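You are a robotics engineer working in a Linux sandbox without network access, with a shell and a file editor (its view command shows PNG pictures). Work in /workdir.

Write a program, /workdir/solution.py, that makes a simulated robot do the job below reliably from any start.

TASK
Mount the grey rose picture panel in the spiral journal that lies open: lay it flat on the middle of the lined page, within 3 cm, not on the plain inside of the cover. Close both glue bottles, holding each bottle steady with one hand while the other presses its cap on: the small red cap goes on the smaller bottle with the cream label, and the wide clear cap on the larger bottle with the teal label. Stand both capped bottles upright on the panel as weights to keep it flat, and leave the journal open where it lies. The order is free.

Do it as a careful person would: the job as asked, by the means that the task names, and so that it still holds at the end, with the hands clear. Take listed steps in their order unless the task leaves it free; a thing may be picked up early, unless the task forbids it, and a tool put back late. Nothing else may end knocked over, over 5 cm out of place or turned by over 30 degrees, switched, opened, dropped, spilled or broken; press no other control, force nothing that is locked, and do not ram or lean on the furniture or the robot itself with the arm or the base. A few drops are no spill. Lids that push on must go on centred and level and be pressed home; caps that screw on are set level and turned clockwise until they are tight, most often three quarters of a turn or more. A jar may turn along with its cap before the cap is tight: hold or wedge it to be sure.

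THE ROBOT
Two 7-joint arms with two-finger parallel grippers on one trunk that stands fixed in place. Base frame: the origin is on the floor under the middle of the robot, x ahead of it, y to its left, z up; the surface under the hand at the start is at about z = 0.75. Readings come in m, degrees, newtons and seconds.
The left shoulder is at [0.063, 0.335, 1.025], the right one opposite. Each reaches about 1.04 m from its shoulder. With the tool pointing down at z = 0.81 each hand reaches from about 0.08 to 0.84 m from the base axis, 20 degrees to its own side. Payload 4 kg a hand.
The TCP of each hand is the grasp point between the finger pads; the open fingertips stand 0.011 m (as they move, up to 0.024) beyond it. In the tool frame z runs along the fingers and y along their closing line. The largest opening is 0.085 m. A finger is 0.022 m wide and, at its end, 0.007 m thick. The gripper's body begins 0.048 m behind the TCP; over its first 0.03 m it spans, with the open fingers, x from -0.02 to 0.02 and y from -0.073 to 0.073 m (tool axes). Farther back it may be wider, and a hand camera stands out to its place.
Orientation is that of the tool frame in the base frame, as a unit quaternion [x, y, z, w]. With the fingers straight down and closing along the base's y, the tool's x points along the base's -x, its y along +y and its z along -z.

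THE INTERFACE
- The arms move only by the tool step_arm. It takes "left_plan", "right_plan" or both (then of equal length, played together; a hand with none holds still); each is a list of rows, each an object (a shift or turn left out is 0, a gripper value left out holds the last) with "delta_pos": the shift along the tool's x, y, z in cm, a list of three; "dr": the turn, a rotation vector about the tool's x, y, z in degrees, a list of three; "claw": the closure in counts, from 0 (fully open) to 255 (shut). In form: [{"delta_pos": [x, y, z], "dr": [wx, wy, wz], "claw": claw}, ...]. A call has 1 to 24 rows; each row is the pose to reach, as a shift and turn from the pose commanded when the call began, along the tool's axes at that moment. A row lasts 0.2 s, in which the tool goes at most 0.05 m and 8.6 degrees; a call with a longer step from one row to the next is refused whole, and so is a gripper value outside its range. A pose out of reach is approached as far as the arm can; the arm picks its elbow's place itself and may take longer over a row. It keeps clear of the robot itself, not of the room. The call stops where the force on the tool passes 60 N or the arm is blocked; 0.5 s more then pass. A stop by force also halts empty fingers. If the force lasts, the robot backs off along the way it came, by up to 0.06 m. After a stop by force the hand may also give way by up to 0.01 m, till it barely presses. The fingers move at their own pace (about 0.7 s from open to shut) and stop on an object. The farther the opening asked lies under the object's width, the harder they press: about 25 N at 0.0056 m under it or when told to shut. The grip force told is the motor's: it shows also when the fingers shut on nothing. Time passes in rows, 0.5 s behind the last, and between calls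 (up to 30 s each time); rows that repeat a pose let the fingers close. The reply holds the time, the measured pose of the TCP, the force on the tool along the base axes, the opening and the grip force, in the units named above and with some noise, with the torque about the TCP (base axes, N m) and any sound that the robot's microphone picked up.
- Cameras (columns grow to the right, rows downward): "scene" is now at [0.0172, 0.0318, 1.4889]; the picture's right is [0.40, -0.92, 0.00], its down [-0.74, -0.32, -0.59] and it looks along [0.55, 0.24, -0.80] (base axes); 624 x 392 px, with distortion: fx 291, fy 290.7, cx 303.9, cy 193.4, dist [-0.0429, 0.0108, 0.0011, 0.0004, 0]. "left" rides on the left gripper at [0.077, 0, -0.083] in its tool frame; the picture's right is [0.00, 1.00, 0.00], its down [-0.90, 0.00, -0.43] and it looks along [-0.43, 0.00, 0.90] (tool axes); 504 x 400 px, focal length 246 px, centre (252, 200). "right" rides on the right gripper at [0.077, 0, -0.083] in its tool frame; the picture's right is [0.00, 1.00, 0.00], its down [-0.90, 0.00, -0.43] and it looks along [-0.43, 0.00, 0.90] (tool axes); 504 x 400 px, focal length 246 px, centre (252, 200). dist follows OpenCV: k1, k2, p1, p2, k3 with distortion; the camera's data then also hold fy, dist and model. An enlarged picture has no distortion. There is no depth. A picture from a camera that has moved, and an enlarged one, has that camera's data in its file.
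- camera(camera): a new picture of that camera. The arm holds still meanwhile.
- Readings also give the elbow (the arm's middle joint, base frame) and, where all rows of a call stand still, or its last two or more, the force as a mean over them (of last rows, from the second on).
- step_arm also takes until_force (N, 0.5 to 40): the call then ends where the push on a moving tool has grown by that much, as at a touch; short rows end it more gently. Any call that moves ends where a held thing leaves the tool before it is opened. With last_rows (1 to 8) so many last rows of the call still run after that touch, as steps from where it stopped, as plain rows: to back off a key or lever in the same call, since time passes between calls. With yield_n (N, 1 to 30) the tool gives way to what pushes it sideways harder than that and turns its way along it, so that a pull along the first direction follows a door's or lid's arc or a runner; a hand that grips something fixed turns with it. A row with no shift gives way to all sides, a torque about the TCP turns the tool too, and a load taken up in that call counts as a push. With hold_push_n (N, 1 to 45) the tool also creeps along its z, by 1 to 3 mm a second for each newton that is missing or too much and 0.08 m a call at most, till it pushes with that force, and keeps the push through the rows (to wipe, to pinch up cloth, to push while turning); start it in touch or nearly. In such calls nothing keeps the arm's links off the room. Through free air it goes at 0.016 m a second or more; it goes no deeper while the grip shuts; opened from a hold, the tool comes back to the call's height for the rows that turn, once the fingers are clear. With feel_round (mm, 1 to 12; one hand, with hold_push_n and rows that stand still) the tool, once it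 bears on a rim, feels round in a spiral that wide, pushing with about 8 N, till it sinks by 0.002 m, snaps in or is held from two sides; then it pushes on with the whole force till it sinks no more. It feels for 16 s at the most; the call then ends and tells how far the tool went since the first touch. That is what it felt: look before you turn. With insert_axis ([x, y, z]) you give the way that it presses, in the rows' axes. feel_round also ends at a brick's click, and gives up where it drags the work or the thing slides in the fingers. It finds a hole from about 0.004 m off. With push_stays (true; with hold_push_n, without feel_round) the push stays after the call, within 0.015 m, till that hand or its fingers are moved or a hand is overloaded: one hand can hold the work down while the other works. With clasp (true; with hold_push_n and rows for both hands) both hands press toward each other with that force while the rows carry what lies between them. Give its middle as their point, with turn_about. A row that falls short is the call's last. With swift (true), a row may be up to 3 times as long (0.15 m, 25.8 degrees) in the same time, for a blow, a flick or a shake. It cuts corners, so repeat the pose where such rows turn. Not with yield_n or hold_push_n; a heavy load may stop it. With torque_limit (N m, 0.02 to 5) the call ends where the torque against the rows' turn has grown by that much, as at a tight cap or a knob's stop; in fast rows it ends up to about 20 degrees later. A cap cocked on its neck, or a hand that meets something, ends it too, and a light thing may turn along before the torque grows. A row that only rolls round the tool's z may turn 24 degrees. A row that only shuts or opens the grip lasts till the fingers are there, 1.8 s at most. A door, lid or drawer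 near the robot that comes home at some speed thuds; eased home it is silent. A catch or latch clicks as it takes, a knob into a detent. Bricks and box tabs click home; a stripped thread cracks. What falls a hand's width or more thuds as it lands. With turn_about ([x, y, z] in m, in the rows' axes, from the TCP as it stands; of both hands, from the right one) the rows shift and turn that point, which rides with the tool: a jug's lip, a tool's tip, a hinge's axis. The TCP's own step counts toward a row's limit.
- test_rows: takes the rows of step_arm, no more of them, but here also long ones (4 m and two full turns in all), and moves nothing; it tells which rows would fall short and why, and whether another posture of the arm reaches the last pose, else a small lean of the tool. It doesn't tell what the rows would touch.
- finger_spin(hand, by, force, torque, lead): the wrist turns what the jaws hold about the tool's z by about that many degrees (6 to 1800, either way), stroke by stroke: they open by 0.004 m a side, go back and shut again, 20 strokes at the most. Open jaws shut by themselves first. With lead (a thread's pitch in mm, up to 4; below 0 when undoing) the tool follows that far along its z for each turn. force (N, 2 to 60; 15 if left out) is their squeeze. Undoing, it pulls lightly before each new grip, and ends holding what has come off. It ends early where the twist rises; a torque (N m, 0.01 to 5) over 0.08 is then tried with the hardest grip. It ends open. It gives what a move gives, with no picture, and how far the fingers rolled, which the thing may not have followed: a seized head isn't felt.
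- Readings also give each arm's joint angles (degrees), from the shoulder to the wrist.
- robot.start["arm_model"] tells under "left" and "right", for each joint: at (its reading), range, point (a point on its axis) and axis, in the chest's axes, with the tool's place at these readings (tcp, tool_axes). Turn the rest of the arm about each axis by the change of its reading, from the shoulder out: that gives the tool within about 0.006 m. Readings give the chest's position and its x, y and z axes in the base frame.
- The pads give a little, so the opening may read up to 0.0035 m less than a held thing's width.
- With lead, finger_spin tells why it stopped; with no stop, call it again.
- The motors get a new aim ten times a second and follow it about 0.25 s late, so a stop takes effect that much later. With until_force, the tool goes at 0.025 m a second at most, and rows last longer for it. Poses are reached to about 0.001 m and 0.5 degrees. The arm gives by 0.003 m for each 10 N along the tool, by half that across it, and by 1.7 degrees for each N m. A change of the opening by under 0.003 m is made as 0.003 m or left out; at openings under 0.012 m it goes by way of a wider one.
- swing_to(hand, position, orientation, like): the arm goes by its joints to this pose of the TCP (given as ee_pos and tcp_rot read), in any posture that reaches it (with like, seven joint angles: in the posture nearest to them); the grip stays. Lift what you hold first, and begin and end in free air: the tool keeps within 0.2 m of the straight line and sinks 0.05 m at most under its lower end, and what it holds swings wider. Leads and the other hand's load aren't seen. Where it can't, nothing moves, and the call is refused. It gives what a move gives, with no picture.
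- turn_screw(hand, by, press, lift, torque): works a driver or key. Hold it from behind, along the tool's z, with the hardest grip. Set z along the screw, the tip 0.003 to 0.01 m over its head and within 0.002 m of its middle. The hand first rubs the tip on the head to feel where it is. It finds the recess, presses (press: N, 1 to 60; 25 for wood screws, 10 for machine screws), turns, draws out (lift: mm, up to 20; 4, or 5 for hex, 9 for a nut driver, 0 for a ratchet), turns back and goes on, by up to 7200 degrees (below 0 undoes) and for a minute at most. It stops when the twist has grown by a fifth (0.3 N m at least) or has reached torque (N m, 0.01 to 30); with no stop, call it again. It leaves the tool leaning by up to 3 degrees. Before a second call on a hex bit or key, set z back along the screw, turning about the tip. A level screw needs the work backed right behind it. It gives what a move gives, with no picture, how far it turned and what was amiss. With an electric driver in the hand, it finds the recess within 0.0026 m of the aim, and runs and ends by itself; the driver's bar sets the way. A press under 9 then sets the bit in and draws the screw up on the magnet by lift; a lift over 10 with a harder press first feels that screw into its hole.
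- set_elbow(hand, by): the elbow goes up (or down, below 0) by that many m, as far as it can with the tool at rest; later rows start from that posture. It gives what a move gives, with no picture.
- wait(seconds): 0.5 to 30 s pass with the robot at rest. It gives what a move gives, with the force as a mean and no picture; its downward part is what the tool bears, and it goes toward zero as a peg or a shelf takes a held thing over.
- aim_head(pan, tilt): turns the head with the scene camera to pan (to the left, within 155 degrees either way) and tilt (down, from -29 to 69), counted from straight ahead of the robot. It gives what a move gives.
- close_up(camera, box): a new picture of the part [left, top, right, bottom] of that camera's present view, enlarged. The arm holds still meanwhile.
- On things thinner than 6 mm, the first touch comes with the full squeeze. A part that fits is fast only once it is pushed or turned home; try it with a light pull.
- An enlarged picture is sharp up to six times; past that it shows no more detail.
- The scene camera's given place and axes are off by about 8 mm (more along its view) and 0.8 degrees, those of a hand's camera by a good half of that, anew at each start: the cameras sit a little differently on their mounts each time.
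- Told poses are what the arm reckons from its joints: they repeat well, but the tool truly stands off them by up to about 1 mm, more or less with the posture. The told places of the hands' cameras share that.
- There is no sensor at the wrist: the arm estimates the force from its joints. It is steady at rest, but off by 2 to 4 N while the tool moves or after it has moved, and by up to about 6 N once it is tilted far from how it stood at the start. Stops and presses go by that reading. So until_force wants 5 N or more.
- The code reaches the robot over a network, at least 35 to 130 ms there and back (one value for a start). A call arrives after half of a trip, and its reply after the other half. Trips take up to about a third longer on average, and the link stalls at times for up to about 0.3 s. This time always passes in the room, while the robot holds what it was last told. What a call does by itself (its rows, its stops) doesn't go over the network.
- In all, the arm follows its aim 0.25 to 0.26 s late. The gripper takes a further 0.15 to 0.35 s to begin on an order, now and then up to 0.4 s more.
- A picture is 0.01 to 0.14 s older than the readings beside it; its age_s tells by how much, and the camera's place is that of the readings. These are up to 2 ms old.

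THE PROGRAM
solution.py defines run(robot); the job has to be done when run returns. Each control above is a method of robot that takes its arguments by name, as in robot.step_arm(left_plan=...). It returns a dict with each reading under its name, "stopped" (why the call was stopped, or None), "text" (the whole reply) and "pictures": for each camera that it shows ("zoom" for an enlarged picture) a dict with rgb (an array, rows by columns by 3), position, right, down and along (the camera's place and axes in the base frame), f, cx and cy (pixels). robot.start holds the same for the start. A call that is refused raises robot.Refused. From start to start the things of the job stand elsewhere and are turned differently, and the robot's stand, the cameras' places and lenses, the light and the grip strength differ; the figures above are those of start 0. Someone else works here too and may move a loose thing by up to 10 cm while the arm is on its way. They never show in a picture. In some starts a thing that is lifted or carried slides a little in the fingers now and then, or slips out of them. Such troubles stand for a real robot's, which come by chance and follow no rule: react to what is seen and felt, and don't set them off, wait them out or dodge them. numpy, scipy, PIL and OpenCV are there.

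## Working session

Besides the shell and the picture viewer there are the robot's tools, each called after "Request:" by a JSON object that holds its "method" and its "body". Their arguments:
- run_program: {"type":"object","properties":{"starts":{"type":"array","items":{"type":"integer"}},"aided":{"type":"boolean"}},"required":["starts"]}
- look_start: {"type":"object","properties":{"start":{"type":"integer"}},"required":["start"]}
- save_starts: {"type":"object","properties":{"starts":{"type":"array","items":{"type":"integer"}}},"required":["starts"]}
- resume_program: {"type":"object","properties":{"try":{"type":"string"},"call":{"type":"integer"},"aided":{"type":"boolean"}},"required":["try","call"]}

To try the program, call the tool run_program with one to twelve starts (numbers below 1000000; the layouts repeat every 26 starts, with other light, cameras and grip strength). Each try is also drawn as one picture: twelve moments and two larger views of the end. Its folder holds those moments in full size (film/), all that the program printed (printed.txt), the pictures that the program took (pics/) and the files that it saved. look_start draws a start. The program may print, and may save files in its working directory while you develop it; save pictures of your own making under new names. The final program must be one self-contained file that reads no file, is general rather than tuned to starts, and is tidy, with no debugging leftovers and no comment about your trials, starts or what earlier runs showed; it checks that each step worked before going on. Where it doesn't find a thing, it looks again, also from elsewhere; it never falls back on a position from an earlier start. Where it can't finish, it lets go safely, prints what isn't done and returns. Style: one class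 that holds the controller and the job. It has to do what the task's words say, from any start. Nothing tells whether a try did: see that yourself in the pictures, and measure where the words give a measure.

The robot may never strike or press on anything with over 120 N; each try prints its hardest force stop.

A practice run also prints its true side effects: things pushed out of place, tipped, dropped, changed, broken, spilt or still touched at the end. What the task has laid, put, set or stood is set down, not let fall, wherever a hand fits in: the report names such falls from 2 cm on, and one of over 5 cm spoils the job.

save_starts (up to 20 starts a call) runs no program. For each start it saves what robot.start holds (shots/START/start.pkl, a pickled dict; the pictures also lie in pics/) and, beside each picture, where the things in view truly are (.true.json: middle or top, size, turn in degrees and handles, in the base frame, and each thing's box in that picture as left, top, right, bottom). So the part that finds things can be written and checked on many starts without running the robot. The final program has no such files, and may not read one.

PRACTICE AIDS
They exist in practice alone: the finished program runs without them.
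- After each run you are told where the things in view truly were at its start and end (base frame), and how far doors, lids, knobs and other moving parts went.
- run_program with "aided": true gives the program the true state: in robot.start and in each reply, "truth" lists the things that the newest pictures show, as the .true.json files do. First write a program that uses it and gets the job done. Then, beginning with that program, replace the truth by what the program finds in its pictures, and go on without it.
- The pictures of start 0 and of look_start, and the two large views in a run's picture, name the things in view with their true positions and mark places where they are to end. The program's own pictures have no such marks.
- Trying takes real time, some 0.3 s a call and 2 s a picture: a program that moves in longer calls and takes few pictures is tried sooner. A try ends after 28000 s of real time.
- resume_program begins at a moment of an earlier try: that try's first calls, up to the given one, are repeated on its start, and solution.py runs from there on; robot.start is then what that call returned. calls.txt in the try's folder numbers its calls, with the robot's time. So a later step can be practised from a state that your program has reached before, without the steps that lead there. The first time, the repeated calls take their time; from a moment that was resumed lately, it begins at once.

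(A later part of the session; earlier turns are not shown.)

```bash
cd /workdir && cat src/c_see.py
```

```text
    # ------------------------------------------------------------------ pictures

    def view(self, hand, picture):
        """A hand camera's picture with its true pose, and with the hand itself blanked out."""
        told = np.column_stack([picture['right'], picture['down'], picture['along']])
        turn = told @ CAMERA_AXES.T
        tool = (picture['position'] - turn @ CAMERA_AT, turn)
        eye, axes = self.chain(tool, self.mount.get(hand, (CAMERA_AT, CAMERA_AXES)))
        rgb = cv2.GaussianBlur(np.asarray(picture['rgb'], np.float32), (0, 0), 0.7)
        view = {'eye': eye, 'axes': axes, 'f': picture['f'], 'tool': tool, 'whole': rgb,
                'centre': np.array([picture['cx'], picture['cy']])}
        half = self.gap(hand) / 2
        tip = self.fingertip(2 * half) - 0.002
        hidden = np.zeros(rgb.shape[:2], np.uint8)
        parts = [list(product((-0.04, 0.034), (-0.045, 0.045), (-0.07, -0.075)))]
        for side in (-1, 1):
            pad = (side * (half - 0.0005), side * (half + 0.012))
            parts.append(list(product((-0.012, 0.012), pad, (tip, tip - 0.04))))
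            parts.append(list(product((-0.015, 0.015), pad, (tip - 0.032,)))
                         + list(product((-0.02, 0.02), (side * 0.012, side * 0.078), (-0.062,)))
                         + list(product((-0.015, 0.015), (side * (0.05 + 0.6 * half),), (tip - 0.048,))))
        for part in parts:
            corners = self.project(view, tool[0] + np.array(part) @ turn.T)
            cv2.fillConvexPoly(hidden, cv2.convexHull(corners.astype(np.int32)), 1)
        view['rgb'] = np.where(hidden[..., None] > 0, np.float32(np.nan), rgb)
        return view

    def look(self, hand, at=None, size=None):
        """Takes a picture; with a point and a size, an enlarged one of that much around the point."""
        if at is None:
            return self.view(hand, self.call('camera', camera=hand)['pictures'][hand])
        f, centre, (height, width) = self.lens[hand]
        eye, axes = self.chain(self.pose(hand), self.mount[hand])
        middle = self.project({'eye': eye, 'axes': axes, 'f': f, 'centre': centre}, at)
        half = np.clip(size / 2 * f / np.linalg.norm(at - eye), 36, height / 2)
        half = half * np.array([width / height, 1])
        middle = np.clip(middle, half, [width, height] - half)
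        box = [int(v) for v in (*(middle - half), *(middle + half))]
        return self.view(hand, self.call('close_up', camera=hand, box=box)['pictures']['zoom'])

    @staticmethod
    def project(view, points):
        seen = (np.asarray(points) - view['eye']) @ view['axes']
        return view['centre'] + view['f'] * seen[..., :2] / np.maximum(seen[..., 2:], 1e-3)

    def probe(self, view, points):
        """The colours that a view shows at points in space; NaN where it shows nothing."""
        pixels = (self.project(view, points) - 0.5).astype(np.float32).reshape(-1, 2)
        padded = np.resize(np.clip(pixels, -9, 9999), (len(pixels) // 1024 + 1, 1024, 2))
        colours = cv2.remap(view['rgb'], padded, None, cv2.INTER_LINEAR,
                            borderMode=cv2.BORDER_CONSTANT, borderValue=(np.nan,) * 3)
        return colours.reshape(-1, 3)[:len(pixels)].reshape(np.shape(points))

    @staticmethod
    def grid(xs, ys, z):
        return np.stack(np.broadcast_arrays(xs[:, None], ys[None, :], z), -1)

    @staticmethod
    def mean(values, axis=None, least=1, empty=0.0):
        """Mean of the values that were seen, or `empty` where there are fewer than `least`."""
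        count = np.isfinite(values).sum(axis)
        return np.where(count >= least, np.nansum(values, axis) / np.maximum(count, 1), empty)

    @staticmethod
    def tone(colours, kind):
        """One number for each colour, high for that kind of colour."""
        r, g, b = np.moveaxis(colours, -1, 0)
        if kind == 'pale':
            return b
        if kind == 'light':
            return g
        if kind == 'red':
            return np.maximum(r - g - np.abs(g - b), 0)
        if kind == 'teal':
            return (np.minimum(g, b) - r) / (g + 20)
        if kind == 'green':
            return (g - np.maximum(r, b)) / (g + 20)
        wood = (g > 0.48 * r) & (g < 0.82 * r) & (b < 0.72 * g) & (r > 25)
        return np.where(np.isnan(r), np.nan, wood)

    def contrast(self, view, inner, outer, kind):
        a, b = (self.tone(self.probe(view, points), kind) for points in (inner, outer))
        return (a - b) / (a + b + 20)

    # ------------------------------------------------------------------ shapes and their fit

    def outline(self, name, eye, spacing=0.0015):
        """Points and outward normals of a round thing's outline from an eye, in its own frame."""
        heights, radii = self.profile(name)
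        facing = np.arctan2(eye[1], eye[0])
        points, tangents = [], []

        def ring(height, radius, angle):
            return np.stack(np.broadcast_arrays(radius * np.cos(angle), radius * np.sin(angle), height), -1)

        for height, radius in zip(heights, radii):
            angles = facing + np.linspace(0, 2 * np.pi, 2 * int(np.pi * radius / spacing) + 4, endpoint=False)
            points.append(ring(height, radius, angles))
            tangents.append(ring(0.0, 1.0, angles + np.pi / 2))
        for h0, h1, r0, r1 in zip(heights, heights[1:], radii, radii[1:]):
            slope = (r1 - r0) / (h1 - h0)
            cosine = (r0 + slope * (eye[2] - h0)) / max(np.hypot(*eye[:2]), 1e-6)
            along = np.arange(h0 + spacing / 2, h1, spacing)
            for side in (-1, 1) if abs(cosine) < 1 else ():
                angle = facing + side * np.arccos(cosine)
                points.append(ring(along, r0 + slope * (along - h0), angle))
                tangents.append(ring(np.ones_like(along), slope, angle))
        points = np.vstack(points)
        rays = self.unit(points - eye)
        normals = self.unit(np.cross(np.vstack(tangents), rays))
        normals *= np.sign(np.sum(normals * (points - [0, 0, 1] * points), 1) + 1e-12)[:, None]
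        depth = np.linspace(-1, 1, 161)[:, None] * heights[-1]
        beside = (points + 0.0003 * normals)[:, None] + depth * rays[:, None]
        covered = np.hypot(beside[..., 0], beside[..., 1]) < np.interp(beside[..., 2], heights, radii, 0, 0)
        return points[~covered.any(1)], normals[~covered.any(1)]

    @staticmethod
    def frame_edges(half, sides=range(4), share=0.85):
        """Points and outward normals along sides (+x, +y, -x, -y) of a flat rectangle."""
        points, normals = [], []
        for side in sides:
            normal = np.roll([1.0, 0.0], side % 2) * (1 if side < 2 else -1)
            for t in np.linspace(-share, share, 20):
                points.append([*((normal + t * normal[::-1]) * half), 0.0])
                normals.append([*normal, 0.0])
        return np.array(points), np.array(normals)

    def fit(self, views, edges, pose, spread, kind, reaches, noise=1.0):
        """Moves a pose until the edges of its shape lie on edges in the pictures.

        edges(eye) gives points and normals in the shape's frame; the tone falls along the normals.
        spread is the doubt in the shift and the turn. Returns the pose and the share of edges met.
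        """
        spread = np.maximum(spread, 1e-7)

        def placed(x):
            return pose[0] + x[:3], Rotation.from_rotvec(x[3:]).as_matrix() @ pose[1]

        def misses(x):
            origin, turn = placed(x)
            return np.concatenate([np.sum((self.project(view, origin + local @ turn.T) - found) * across, 1)
                                   for view, local, found, across in targets])

        x = np.zeros(6)
        for reach in reaches:
            origin, turn = placed(x)
            steps = np.linspace(-reach, reach, 25)
            targets, shown = [], 0
            for view in views:
                local, normals = edges(turn.T @ (view['eye'] - origin))
                lines = origin + (local[:, None] + steps[:, None] * normals[:, None]) @ turn.T
                tones = self.tone(self.probe(view, lines), kind)
                seen = np.isfinite(tones).all(1)
                if not seen.any():
                    continue
                local, lines, tones = local[seen], lines[seen], tones[seen]
                fall = np.maximum(-np.gradient(cv2.blur(tones, (3, 1)), axis=1), 0)
                peak = np.argmax(fall * (1 - 0.6 * (steps / reach) ** 2), 1)
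                rows = np.arange(len(peak))
                weight = np.maximum(fall - 0.5 * fall[rows, peak, None], 0) + 1e-9
                weight *= np.abs(np.arange(25) - peak[:, None]) <= 5
                pixels = self.project(view, lines)
                found = np.sum(weight[..., None] * pixels, 1) / weight.sum(1)[:, None]
                before, after = tones[rows, np.maximum(peak - 6, 0)], tones[rows, np.minimum(peak + 6, 24)]
                real = (before - after) / (before + after + 20) > 0.03
                span = pixels[:, -1] - pixels[:, 0]
                tolerance = noise * max(0.7, 0.0003 * view['f'] / np.linalg.norm(view['eye'] - origin))
                targets.append((view, local[real], found[real], self.unit(span)[real] / tolerance))
                shown += len(local)
            if sum(len(target[1]) for target in targets) < 12:
                return pose, 0.0
            x = least_squares(lambda v: np.r_[misses(v), v / spread], x, x_scale=spread, loss='soft_l1').x
        return placed(x), np.sum(np.abs(misses(x)) < 1.5) / shown

    def fit_round(self, views, name, pose, spread, reaches):
        kind = 'red' if name == 'red cap' else 'pale'
        spacing = self.profile(name)[0][-1] / 50
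        return self.fit(views, lambda eye: self.outline(name, eye, spacing), pose, np.array(spread), kind, reaches)

    def calibrate(self, hand, picture):
        """Finds how a camera sits on its mount from the grey sides of the open finger pads."""
        view = self.view(hand, picture)
        view['rgb'] = view['whole']
        self.lens[hand] = (view['f'], view['centre'], view['rgb'].shape[:2])
        corners = np.array([[0.0444, -0.0268], [0.0443, 0.0079], [0.0496, 0.0079], [0.0497, -0.0268]])
        borders = [(0, 1, 0.06, 0.94, 16, (-1, 0)), (3, 2, 0.06, 0.7, 12, (1, 0)), (0, 3, 0.2, 0.8, 8, (0, -1))]
        points, normals, groups = [], [], []
        for side, (group, (a, b, first, last, count, normal)) in product((-1, 1), enumerate(borders)):
            for t in np.linspace(first, last, count):
                y, z = corners[a] + t * (corners[b] - corners[a])
                points.append([0.011, side * y, z] - CAMERA_AT)
                normals.append([0, side * normal[0], normal[1]])
                groups.append(group)
        points, normals, groups, turn = np.array(points), np.array(normals, float), np.array(groups), view['tool'][1]
        shifts = np.array(list(product(np.arange(-0.018, 0.0181, 0.0012), repeat=3)))
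        spots = view['eye'] + (shifts[:, None] + points[::2]) @ turn.T
        step = 0.0012 * normals[::2] @ turn.T
        contrast = np.clip(self.contrast(view, spots - step, spots + step, 'light'), -0.15, 0.25)
        best = shifts[np.argmax(sum(self.mean(contrast[:, groups[::2] == k], 1) for k in range(3)))]
        (origin, fitted), share = self.fit([view], lambda eye: (points, normals), (view['eye'] + turn @ best, turn),
                                           np.repeat([0.004, 0.004], 3), 'light', (0.002, 0.0012, 0.0012))
        if share > 0.6:
            self.mount[hand] = (CAMERA_AT + fitted.T @ (view['eye'] - origin), fitted.T @ turn @ CAMERA_AXES)
        return share > 0.6

    # ------------------------------------------------------------------ finding things

    def area(self, step, z, near=None, within=0.14):
        """A grid over the desk's part that the arms reach, or around a point."""
        low, high = (self.desk, (1.0, 0.56)) if near is None else (near[:2] - within, near[:2] + within)
        return self.grid(np.arange(low[0], high[0], step), np.arange(low[1], high[1], step), z)

    @staticmethod
    def peaks(spots, scores, count, apart):
        """The best spots, each some way from the better ones."""
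        scores, chosen = np.array(scores, float), []
        while len(chosen) < count and len(scores) and scores.max() > 0:
            chosen.append(int(np.argmax(scores)))
            scores[np.linalg.norm(spots - spots[chosen[-1]], axis=1) < apart] = 0
        return chosen

    def outline_score(self, views, name, feet, width):
        """How well a pale round thing that stood at each of the feet would stand out in the views."""
        scores = np.full((len(views), len(feet)), np.nan)
        cells = np.unique(np.floor(feet / 0.05), axis=0, return_inverse=True)[1].ravel()
        for (k, view), cell in product(enumerate(views), np.unique(cells)):
            here = feet[cells == cell]
            if np.isnan(self.probe(view, here + 0.01 * UP)).all():
                continue
            points, normals = self.outline(name, view['eye'] - here.mean(0), 0.005)
            spots = here[:, None] + points
            contrast = self.contrast(view, spots - width * normals, spots + width * normals, 'pale')
            scores[k, cells == cell] = self.mean(np.clip(contrast, -0.1, 0.25) * 4, 1, 0.6 * len(points), np.nan)
        return np.nansum(scores, 0) / np.maximum(np.isfinite(scores).sum(0), min(len(views), 1.6))

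    def shows(self, views, points, kind):
        """Mean tone at points over the views, each view's paleness counted in units of its wood's red."""
        return self.mean(np.array([self.tone(self.probe(view, points), kind) / (self.exposure(view) if kind in (
            'pale', 'light', 'red') else 1) for view in views]), 0, empty=np.nan)

    def exposure(self, view):
        if 'exposure' not in view:
            colours = view['rgb'][::4, ::4].reshape(-1, 3)
            wood = colours[self.tone(colours, 'wood') == 1]
            view['exposure'] = np.clip(np.median(wood[:, 0]), 55, 140) if len(wood) > 200 else 95.0
        return view['exposure']

    def find_bottle(self, views, name, near=None, level=TABLE):
        """The pose of an upright bottle, told from other things by its outline and its label."""
        top = self.profile(name)[0][-1]
        feet = self.area(0.003, level, near).reshape(-1, 3)
        for share in (0.55, 0.78):
            feet = feet[self.shows(views, feet + share * top * UP, 'pale') > 0.45]
        if not len(feet):
            return None
        scores = self.outline_score(views, name, feet, 0.003)
        best, best_score = None, 0.0
        for k in self.peaks(feet, scores, 4, 0.025):
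            pose, share = self.fit_round(views, name, (feet[k], np.eye(3)), [0.01, 0.01, 0, 0, 0, 0],
                                         (0.005, 0.003))
            label, shoulder = (self.teal_share(views, name, pose, band) for band in ((0.11, 0.35), (0.6, 0.78)))
            self.note(name, feet[k], scores[k], share, label, shoulder)
            if (label > 0.25) == (name == 'tacky bottle') and shoulder < 0.25 and share * scores[k] > best_score:
                best, best_score = pose, share * scores[k]
        return best if best_score > 0.2 else None

    def teal_share(self, views, name, pose, band):
        """How much of a bottle looks teal, where it faces the cameras, between two shares of its height."""
        heights, radii = self.profile(name)
        levels = np.linspace(*band, 8)[:, None] * PROFILES[name][-1][0] / 1000
        radius, tones = np.interp(levels, heights, radii), []
        for view in views:
            toward = pose[1].T @ (view['eye'] - pose[0])
            angles = np.arctan2(toward[1], toward[0]) + np.radians(np.arange(-50, 51, 10))
            wall = np.stack(np.broadcast_arrays(radius * np.cos(angles), radius * np.sin(angles), levels), -1)
            tones.append(self.tone(self.probe(view, pose[0] + wall @ pose[1].T), 'teal'))
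        return float(self.mean(np.where(np.isnan(tones), np.nan, np.array(tones) > 0.04)))

    def find_clear_cap(self, views, near=None):
        """The pose of the clear cap where it stands on its mouth."""
        feet = self.area(0.002, TABLE, near).reshape(-1, 3)
        pale = self.shows(views, feet + 0.016 * UP, 'pale')
        feet = feet[(pale > 0.45) & (pale < 1.7) & (np.linalg.norm(feet - SHOULDER['left'], axis=1) < 0.93)]
        around = [self.unit(np.array([x, y, 0.0])) for x, y in product((-1, 0, 1), repeat=2) if x or y]
        wood = self.shows(views, feet[:, None] + 0.034 * np.array(around), 'wood')
        feet = feet[self.mean(wood, 1) > 0.3]
        if not len(feet):
            return None
        scores = self.outline_score(views, 'clear cap', feet, 0.002)
        best, best_score = None, 0.0
        for k in self.peaks(feet, scores, 4, 0.015):
            pose, share = self.fit_round(views, 'clear cap', (feet[k], np.eye(3)), [0.01, 0.01, 0, 0, 0, 0],
                                         (0.004, 0.0025))
            self.note('clear', feet[k], scores[k], share)
            if share * scores[k] > best_score:
                best, best_score = pose, share * scores[k]
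        return best if best_score > 0.35 else None

    def find_red_cap(self, views, near=None):
        """The pose of the red cap's mouth, its z toward the tip, where it lies on its side."""
        heights, radii = self.profile('red cap')
        step = 0.001
        spots = self.area(step, TABLE + 0.008, near)
        best, best_score = None, 0.0
        for view in views:
            colours = self.probe(view, spots)
            red = np.nan_to_num(self.tone(colours, 'red') / (colours[..., 0] + 20)) > 0.36
            _, labels, stats, _ = cv2.connectedComponentsWithStats(red.astype(np.uint8))
            for label in np.flatnonzero(np.abs(stats[:, cv2.CC_STAT_AREA] * step ** 2 - 5e-4) < 3.3e-4):
                blob = spots[labels == label]
                middle = blob.mean(0)
                _, sizes, axes = np.linalg.svd(blob - middle, full_matrices=False)
                if not 0.005 < sizes[0] / np.sqrt(len(blob)) < 0.0125:
                    continue
                for way in (axes[0], -axes[0]):
                    axis = self.unit(way - 0.12 * UP)
                    guess = (middle - 0.45 * heights[-1] * way + 0.002 * UP, self.along(axis))
                    pose, share = self.fit_round([view], 'red cap', guess, [0.01, 0.01, 0, 0, 0, 0.3],
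                                                 (0.004, 0.002, 0.0015))
                    score = share * view['f'] / np.linalg.norm(view['eye'] - middle) / 1000
                    self.note('red', middle, way, len(blob), share, score)
                    if share > 0.6 and score > best_score:
                        best, best_score = pose, score
        return best

    def find_panel(self, views, near=None, level=TABLE):
        """The panel's pose, x along its length: a white band round a darker field with a pink rose."""
        spots = self.area(0.003, level + 0.001, near)
        rose = cv2.blur(np.nan_to_num(self.shows(views, spots, 'red')), (7, 7))
        pale = cv2.blur(np.nan_to_num(self.shows(views, spots, 'pale')), (7, 7))
        centres = spots[(rose > 0.12) & (pale > 0.5)]
        band, normals = self.frame_edges((0.054, 0.0435))
        band, normals = band[::2], normals[::2]
        best, best_score = None, 0.3
        for yaw in np.arange(0, 180, 4) if len(centres) else ():
            turn = self.turned(UP, yaw)
            white = centres[:, None] + band @ turn.T
            contrast = self.mean(np.array([self.contrast(view, white, white - 0.012 * normals @ turn.T, 'light')
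                                           for view in views]), 0, empty=np.nan)
            sides = self.mean(np.clip(contrast, -0.1, 0.3).reshape(len(centres), 4, -1) / 0.3, 2, 3)
            scores = np.sort(sides, 1)[:, :3].mean(1)
            if scores.max() > best_score:
                best, best_score = (centres[np.argmax(scores)], turn), scores.max()
        if best is None:
            return None
        inner, inward = self.frame_edges((0.051, 0.0405))
        outer, outward = self.frame_edges((0.06, 0.051), (1, 3))
        edges = (np.vstack([inner, outer]), np.vstack([-inward, outward])) if level == TABLE else (inner, -inward)
        pose, share = self.fit(views, lambda eye: edges, best, np.array([0.01, 0.01, 0, 0, 0, 0.1]), 'light',
                               (0.005, 0.003), noise=2.0)
        self.note('panel', best[0], best_score, share)
        return pose if share > 0.6 else None

    def find_page(self, views):
        """The lined page's pose: that half of the open journal's white oblong which shows ruling."""
        step = 0.006
        spots = self.area(step, PAGE, np.array([0.5, 0.1]), 0.6)
        white = np.clip(np.nan_to_num(self.shows(views, spots, 'pale')), 0, 1.2).astype(np.float32)
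        offsets = self.grid(*[np.arange(-35, 36) * step] * 2, 0.0)
        best, best_score = None, 0.5
        for yaw in range(0, 180, 3):
            turn = self.turned(UP, yaw)
            outside = np.max(np.abs(offsets @ turn)[..., :2] - [PAGE_HALF[0], 2 * PAGE_HALF[1]], -1)
            inner, rim = outside < 0, (outside >= 0) & (outside < 0.02)
            scores = cv2.filter2D(white, -1, inner / inner.sum() - rim / rim.sum(), borderType=cv2.BORDER_CONSTANT)
            if scores.max() > best_score:
                best, best_score = (spots[np.unravel_index(np.argmax(scores), scores.shape)], turn), scores.max()
        if best is None:
            return None
        halves = [self.chain(best, ([0, -side * PAGE_HALF[1], 0], np.diag([side, side, 1]))) for side in (1, -1)]
        ruling = [max(self.ruling(view, half) for view in views) for half in halves]
        edges = self.frame_edges(PAGE_HALF, (0, 2, 3))
        pose, share = self.fit(views, lambda eye: edges, halves[np.argmax(ruling)],
                               np.array([0.02, 0.02, 0, 0, 0, 0.1]), 'pale', (0.016, 0.008, 0.004), noise=2.0)
        self.note('page', best_score, ruling, share)
        return pose if share > 0.5 else None

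    def ruling(self, view, page):
        """How strongly a half of the journal shows fine lines that run toward the spiral."""
        local = self.grid(np.arange(-0.07, 0.07, 0.0004), np.arange(-0.045, 0.045, 0.002), 0.0)
        shade = self.mean(self.tone(self.probe(view, page[0] + local @ page[1].T), 'pale'), 1, empty=np.nan)
        shade = shade[np.isfinite(shade)].astype(np.float32)[None]
        return float(np.abs(shade - cv2.blur(shade, (25, 1))).mean()) if shade.size > 100 else 0.0

    def find_edge(self, views, start, way, length):
        """How far from a point on the desk its edge lies that way: the first long, straight change of colour."""
        across = np.arange(0, 0.5, 0.001)
        along = np.linspace(-length / 2, length / 2, 60)
        lines = start + across[:, None, None] * way + along[:, None] * np.cross(UP, way)
        change = []
        for view in views:
            colours = np.log(self.probe(view, lines) + 10)
            change.append(np.linalg.norm(colours[6:] - colours[:-6], axis=2))
        change = self.mean(np.array(change), 0, empty=np.nan)
        change = np.where(np.isfinite(change).sum(1) > 30, np.nanpercentile(
            np.where(np.isfinite(change).any(1)[:, None], change, 0), 35, axis=1), 0)
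        first = np.flatnonzero(change > max(0.12, 3 * np.median(change[:100])))
        self.note('edge', np.median(change[:100]), change[first[0]:first[0] + 12].max() if len(first) else change.max())
        if not len(first):
            return None
        weight = change[first[0]:first[0] + 12]
        weight = np.maximum(weight - 0.6 * weight.max(), 0)
        return float(np.average(across[first[0] + 3:][:len(weight)], weights=weight))

    def find_lamp(self, views):
        """The middle of the desk lamp's round green foot."""
        step = 0.005
        spots = self.area(step, TABLE + 0.01, np.array([0.6, 0.0]), 0.6)
        green = (np.nan_to_num(self.shows(views, spots, 'green')) > 0.03).astype(np.float32)
        disc = cv2.getStructuringElement(cv2.MORPH_ELLIPSE, (2 * round(0.085 / step) + 1,) * 2)
        scores = cv2.filter2D(green, -1, disc / disc.sum(), borderType=cv2.BORDER_CONSTANT)
        self.note('lamp', scores.max())
        return spots[np.unravel_index(np.argmax(scores), scores.shape)] if scores.max() > 0.3 else None

    def map_desk(self, views):
        """Notes for each cell of the desk how far it is from anything that is not bare wood."""
        spots = self.area(0.004, TABLE)
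        wood = np.nan_to_num(self.shows(views, spots, 'wood')) > 0.3
        wood[0], wood[:, 0] = False, False
        wood = cv2.morphologyEx(wood.astype(np.uint8), cv2.MORPH_OPEN, np.ones((2, 2), np.uint8))
        self.bare = cv2.distanceTransform(wood, cv2.DIST_L2, 5) * 0.004
```

```bash
cd /workdir && sed -n 1,270p src/d_job.py
```

```text
    def find(self, name, views, near=None):
        if name == 'panel':
            return self.find_panel(views, self.page[0], PAGE) or self.find_panel(views, near)
        if name in CAP_OF:
            return self.find_bottle(views, name, near)
        return self.find_clear_cap(views, near) if name == 'clear cap' else self.find_red_cap(views, near)

    def find_room(self, views):
        """Finds what stays in place: the desk's edges, the lamp and the lined page."""
        middle = np.array([0.5, -0.1, TABLE])
        front, right = (self.find_edge(views, middle, -way, length) for way, length in zip(np.eye(3), (0.5, 0.34)))
        self.lamp = self.find_lamp(views)
        page = self.find_page(views)
        if front and right and page:
            self.desk, self.page = middle[:2] - [front, right - 0.003], page
            self.note('room', self.desk, self.lamp, page[0], self.bearing(page[1][:, 1]))
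        return self.page is not None

    def still_stands(self, name, views):
        """Whether a capped bottle's colours show where they should."""
        pose = self.things[name]
        if name == 'tacky bottle':
            share = self.teal_share(views, name, pose, (0.11, 0.35))
            self.note('stands', name, share)
            return share > 0.25
        cap = self.raised(pose, SEAT_HEIGHT[name])
        share = self.fit_round(views, 'red cap', cap, [0.005, 0.005, 0.002, 0, 0, 0], (0.008, 0.004, 0.002))[1]
        self.note('stands', name, share)
        return share > 0.5

    def survey(self):
        """Looks over the desk with both hands' cameras, also from elsewhere, until all things are found."""
        for hand in SIDE:
            self.go_home(hand)
        views, found = [], {}
        wanted = ['panel', *CAP_OF] + [cap for name, cap in CAP_OF.items() if name not in self.capped]
        for sweep in SWEEPS:
            for place in sweep:
                self.move_hands({hand: self.lookout(hand, place) for hand in SIDE})
                views += [self.look(hand) for hand in SIDE]
            self.checkpoint('survey', views)
            if self.page is None and not self.find_room(views):
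                continue
            for name in wanted:
                stays = name in CAP_OF and self.on_panel(name) and self.still_stands(name, views)
                found[name] = self.things[name] if stays else found.get(name) or self.find(name, views)
            if all(found.values()):
                break
        if found.get('red cap'):
            closer = self.look('left', found['red cap'][0], 0.1)
            found['red cap'] = self.find_red_cap([closer], found['red cap'][0]) or found['red cap']
        self.move_hands({hand: self.lookout(hand, HOME) for hand in SIDE})
        if self.page is None:
            raise Trouble('the journal or the edges of the desk were not found')
        self.things = {name: pose for name, pose in found.items() if pose}
        self.map_desk(views)
        self.note('survey', *[v for name, pose in self.things.items() for v in (name, pose[0])])

    def look_again(self, hand, name):
        """Finds a thing anew from where a hand is, and tells how far it is from where it was."""
        was = self.things[name]
        pose = None
        if name != 'panel':
            top = self.profile(name)[0][-1]
            view = self.look(hand, was[0] + top / 2 * was[1][:, 2], top + 0.03)
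            self.checkpoint('again', [view])
            spread = [0.005, 0.005, 0, 0, 0, 0 if was[1][2, 2] > 0.9 else 0.2]
            pose, share = self.fit_round([view], name, was, spread, (0.006, 0.003, 0.0015))
            self.note('again', name, 1000 * (pose[0] - was[0]), share)
            pose = pose if share > 0.45 else None
        pose = pose or self.find(name, [self.look(hand)], was[0])
        if pose is None:
            raise Trouble(f'the {name} is not where it was')
        self.things[name] = pose
        return np.linalg.norm(pose[0] - was[0])

    # ------------------------------------------------------------------ taking and setting down

    def best_grasp(self, hand, name, grasps, but=()):
        """Of (pose, cost) pairs, the one in reach with the best mix of room and cost, and its room."""
        obstacles, best = self.obstacles(hand, (name, *but)), None
        for grasp, cost in grasps:
            poses = [self.backed(grasp, by) for by in (0, 0.03, 0.06, 0.1)]
            if self.in_reach(hand, poses[0]) and self.in_reach(hand, poses[-1]):
                room = self.apart(self.swept(hand, poses, self.opening(name)), obstacles).min()
                if best is None or min(room, 0.03) - cost > best[0]:
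                    best = (min(room, 0.03) - cost, grasp, room)
        if best is None:
            raise Trouble(f'the {name} is out of reach')
        return best[1:]

    def opening(self, name):
        return {'tacky bottle': 0.070, 'paper bottle': 0.062, 'clear cap': 0.035, 'red cap': 0.026}[name]

    def holding(self, name, foot, bearing):
        """The pose in which the right hand holds an upright bottle by its body."""
        turn = self.tool(bearing, 70)
        return foot + HOLD_HEIGHT[name] * UP - 0.003 * turn[:, 2], turn

    def bottle_grasp(self, name):
        grasps = [(self.holding(name, self.things[name][0], bearing), 0.0002 * abs(bearing - 60))
                  for bearing in range(-40, 135, 5)]
        return self.best_grasp('right', name, grasps)

    def cap_grasp(self, cap, but=()):
        """From above: a standing cap by its top, a lying one near its mouth and leaning as reach demands."""
        mouth, turn = self.things[cap]
        axis, tip, grasps = turn[:, 2], self.fingertip(0), []
        if axis[2] > 0.9:
            height = tip + (0.0176 if cap == 'clear cap' else 0.004)
            for bearing in range(-120, 150, 15):
                grasps.append(((mouth + height * UP, self.tool(bearing)), 0.0001 * abs(bearing - 45)))
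        else:
            level, radius = self.unit(axis * [1, 1, 0]), self.profile(cap)[1][0]
            droop = np.degrees(np.arcsin(-axis[2]))
            for lean, roll in product((0, 4, 8, 12), range(-26, 27, 2)):
                turn = self.turned(level, roll) @ self.tool(self.bearing(axis), -droop - lean)
                depth = (radius - (radius + 0.008) * abs(np.sin(np.radians(roll)))) / np.cos(np.radians(roll))
                grasps.append(((mouth + 0.014 * axis - (tip - depth + 0.002) * turn[:, 2], turn),
                               0.001 * abs(roll) - 0.0003 * lean))
        return self.best_grasp('left', cap, grasps, but)

    def reach_for(self, hand, name, choose):
        """Brings the open fingers round a thing, looking again on the way in case it has been moved."""
        self.set_gap(hand, self.opening(name))
        for _ in range(3):
            grasp, room = choose(name)
            if room < 0.003:
                raise Trouble(f'no room to take the {name}')
            self.travel(hand, self.backed(grasp, 0.1))
            for back in (0.04, 0.0):
                was = self.things[name]
                if self.look_again(hand, name) > 0.012:
                    break
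                if self.things[name][1][2, 2] > 0.9:
                    grasp = (grasp[0] + self.things[name][0] - was[0], grasp[1])
                else:
                    grasp = self.chain(self.things[name], self.chain(self.inverse(was), grasp))
                self.move(hand, self.backed(grasp, back), 0.015)
            else:
                return
            self.move(hand, self.backed(grasp, 0.1))
        raise Trouble(f'the {name} keeps changing its place')

    def grip(self, hand, name):
        self.set_gap(hand, 0)
        self.held[hand] = (name, self.chain(self.inverse(self.pose(hand)), self.things.pop(name)))
        self.taken[hand] = self.pose(hand)
        self.note('grip', name, self.gap(hand) * 1000, 1000 * self.held[hand][1][0])
        if self.lost(hand):
            raise Trouble(f'the {name} is not in the fingers')

    def in_hand(self, hand):
        return self.chain(self.pose(hand), self.held[hand][1])

    def release(self, hand):
        """Opens the fingers, gently at first, and draws them back."""
        name = self.held[hand][0]
        self.things[name] = self.in_hand(hand)
        del self.held[hand]
        self.set_gap(hand, self.gap(hand) + 0.012)
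        self.move(hand, self.backed(self.pose(hand), 0.07), 0.015)

    def take_bottle(self, name):
        grasp, room = self.bottle_grasp(name)
        if room < 0.008:
            self.make_room(self.swept('right', [grasp, self.backed(grasp, 0.1)]), name)
        self.grip_bottle(name)

    def grip_bottle(self, name):
        if self.pose('right')[1][2, 2] < -0.5:
            self.swing('right', (np.array([0.62, -0.1, 1.03]), self.tool(45, 70)), 'level')
        self.reach_for('right', name, self.bottle_grasp)
        self.grip('right', name)

    def carry_bottle(self, foot, bearing):
        """Carries the held bottle low over the desk and sets it down upright, still held."""
        name = self.held['right'][0]
        goal = self.holding(name, foot, bearing)
        start = self.pose('right')
        lift = max(foot[2], self.in_hand('right')[0][2], CLUTTER - 0.008) + 0.014
        self.move('right', self.raised(start, lift - self.in_hand('right')[0][2]), 0.01)
        self.travel('right', self.raised(goal, lift - foot[2]), low=True)
        self.touch('right', lift - foot[2], 7)
        self.taken['right'] = self.pose('right')
        origin = self.in_hand('right')[0]
        self.note('down', name, 1000 * (origin - foot))
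        self.held['right'] = (name, self.chain(self.inverse(self.pose('right')), (np.r_[origin[:2], foot[2]], np.eye(3))))

    def free_spots(self, name, ideal):
        """Bare places on the desk for a bottle, the nearest to an ideal one first."""
        spots = self.area(0.004, TABLE)[::4, ::4][self.bare[::4, ::4] > 0.034]
        others = [pose[0] for other, pose in self.things.items() if other != name]
        spots = spots[cdist(spots, others).min(1) > 0.09] if others else spots
        return spots[np.argsort(np.linalg.norm(spots[:, :2] - ideal, axis=1))]

    def can_hold(self, name, foot, bearing, room):
        """Whether the right hand has the reach and the room to set a bottle down and draw back."""
        poses = [self.backed(self.holding(name, foot, bearing), by) for by in (0, 0.07)]
        return all(self.in_reach('right', pose) for pose in poses) and self.apart(
            self.placed(self.hand_balls(0.055), poses), self.obstacles('right', (name,))).min() > room

    def make_room(self, balls, but=None):
        """Sets aside any bottle that stands where a hand or its load has to go."""
        for name in CAP_OF:
            if name == but or name not in self.things or self.on_panel(name):
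                continue
            if self.apart(self.placed(self.thing_balls(name), [self.things[name]]), balls)[0] > 0.012:
                continue
            self.note('park', name)
            self.grip_bottle(name)
            for foot, bearing in product(self.free_spots(name, self.page[0][:2] + [0.27, -0.22]), (60, 40, 80, 20)):
                clear = self.apart(self.placed(self.thing_balls(name), [(foot, np.eye(3))]), balls)[0] > 0.04
                if clear and self.can_hold(name, foot, bearing, 0.02):
                    break
            else:
                raise Trouble(f'no place to set the {name} aside')
            self.carry_bottle(foot, bearing)
            self.release('right')

    # ------------------------------------------------------------------ the panel

    def panel_frame(self):
        """The panel's pose with its y to the robot's left, and its half width that way."""
        centre, turn = self.things['panel']
        quarters = round((90 - self.bearing(turn[:, 1])) / 90)
        return (centre, turn @ self.turned(UP, 90 * quarters)), PANEL_HALF[1 - quarters % 2]

    def panel_off_page(self):
        return self.page[0] - self.things['panel'][0]

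    def push_poses(self):
        """Where two fingertips start and end a push that leaves the panel's side over the desk's right edge."""
        (centre, turn), half = self.panel_frame()
        y = self.desk[1] + half - 0.035
        drift = 0.33 * abs(centre[1] - y)
        x = np.clip(self.desk[0] + 0.14, centre[0] - drift, centre[0] + drift)
        height = TABLE + self.fingertip(0.066)
        first = centre + (half + 0.02) * turn[:, 1]
        return ((np.r_[first[:2], height], self.tool(self.bearing(-turn[:, 1]))),
                (np.array([x, y + half + 0.011, height]), self.tool(-90)))

    def push_panel(self):
        hand = 'right'
        for _ in range(3):
            self.make_room(self.swept(hand, self.path(self.push_poses()), 0.066,
                                      ('panel', (np.array([0.064, 0, 0.017]), self.turned(UP, 90)))))
            if self.pose(hand)[1][2, 2] > -0.5:
                self.go_home(hand)
            self.set_gap(hand, 0.066)
            self.travel(hand, self.raised(self.push_poses()[0], 0.17))
            if self.look_again(hand, 'panel') < 0.015:
                break
        first, last = self.push_poses()
        self.travel(hand, self.raised(first, 0.012))
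        self.touch(hand, 0.012, 5)
        level = self.pose(hand)[0][2]
        self.call('step_arm', right_plan=[{}] * 3, hold_push_n=8)
        self.move(hand, (np.r_[last[0][:2], level], last[1]), 0.015, hold_push_n=8)
        self.things['panel'] = (last[0] * [1, 1, 0] + [0, -0.064, TABLE + 0.001], self.things['panel'][1])
        origin, turn = self.pose(hand)
        self.move(hand, (origin + [0, 0.006, 0.02], turn), 0.01)
        self.move(hand, (origin + [0, 0.02, 0.2], turn))
        self.look_again(hand, 'panel')

    def overhang(self):
        (centre, _), half = self.panel_frame()
        return self.desk[1] - (centre[1] - half)
```

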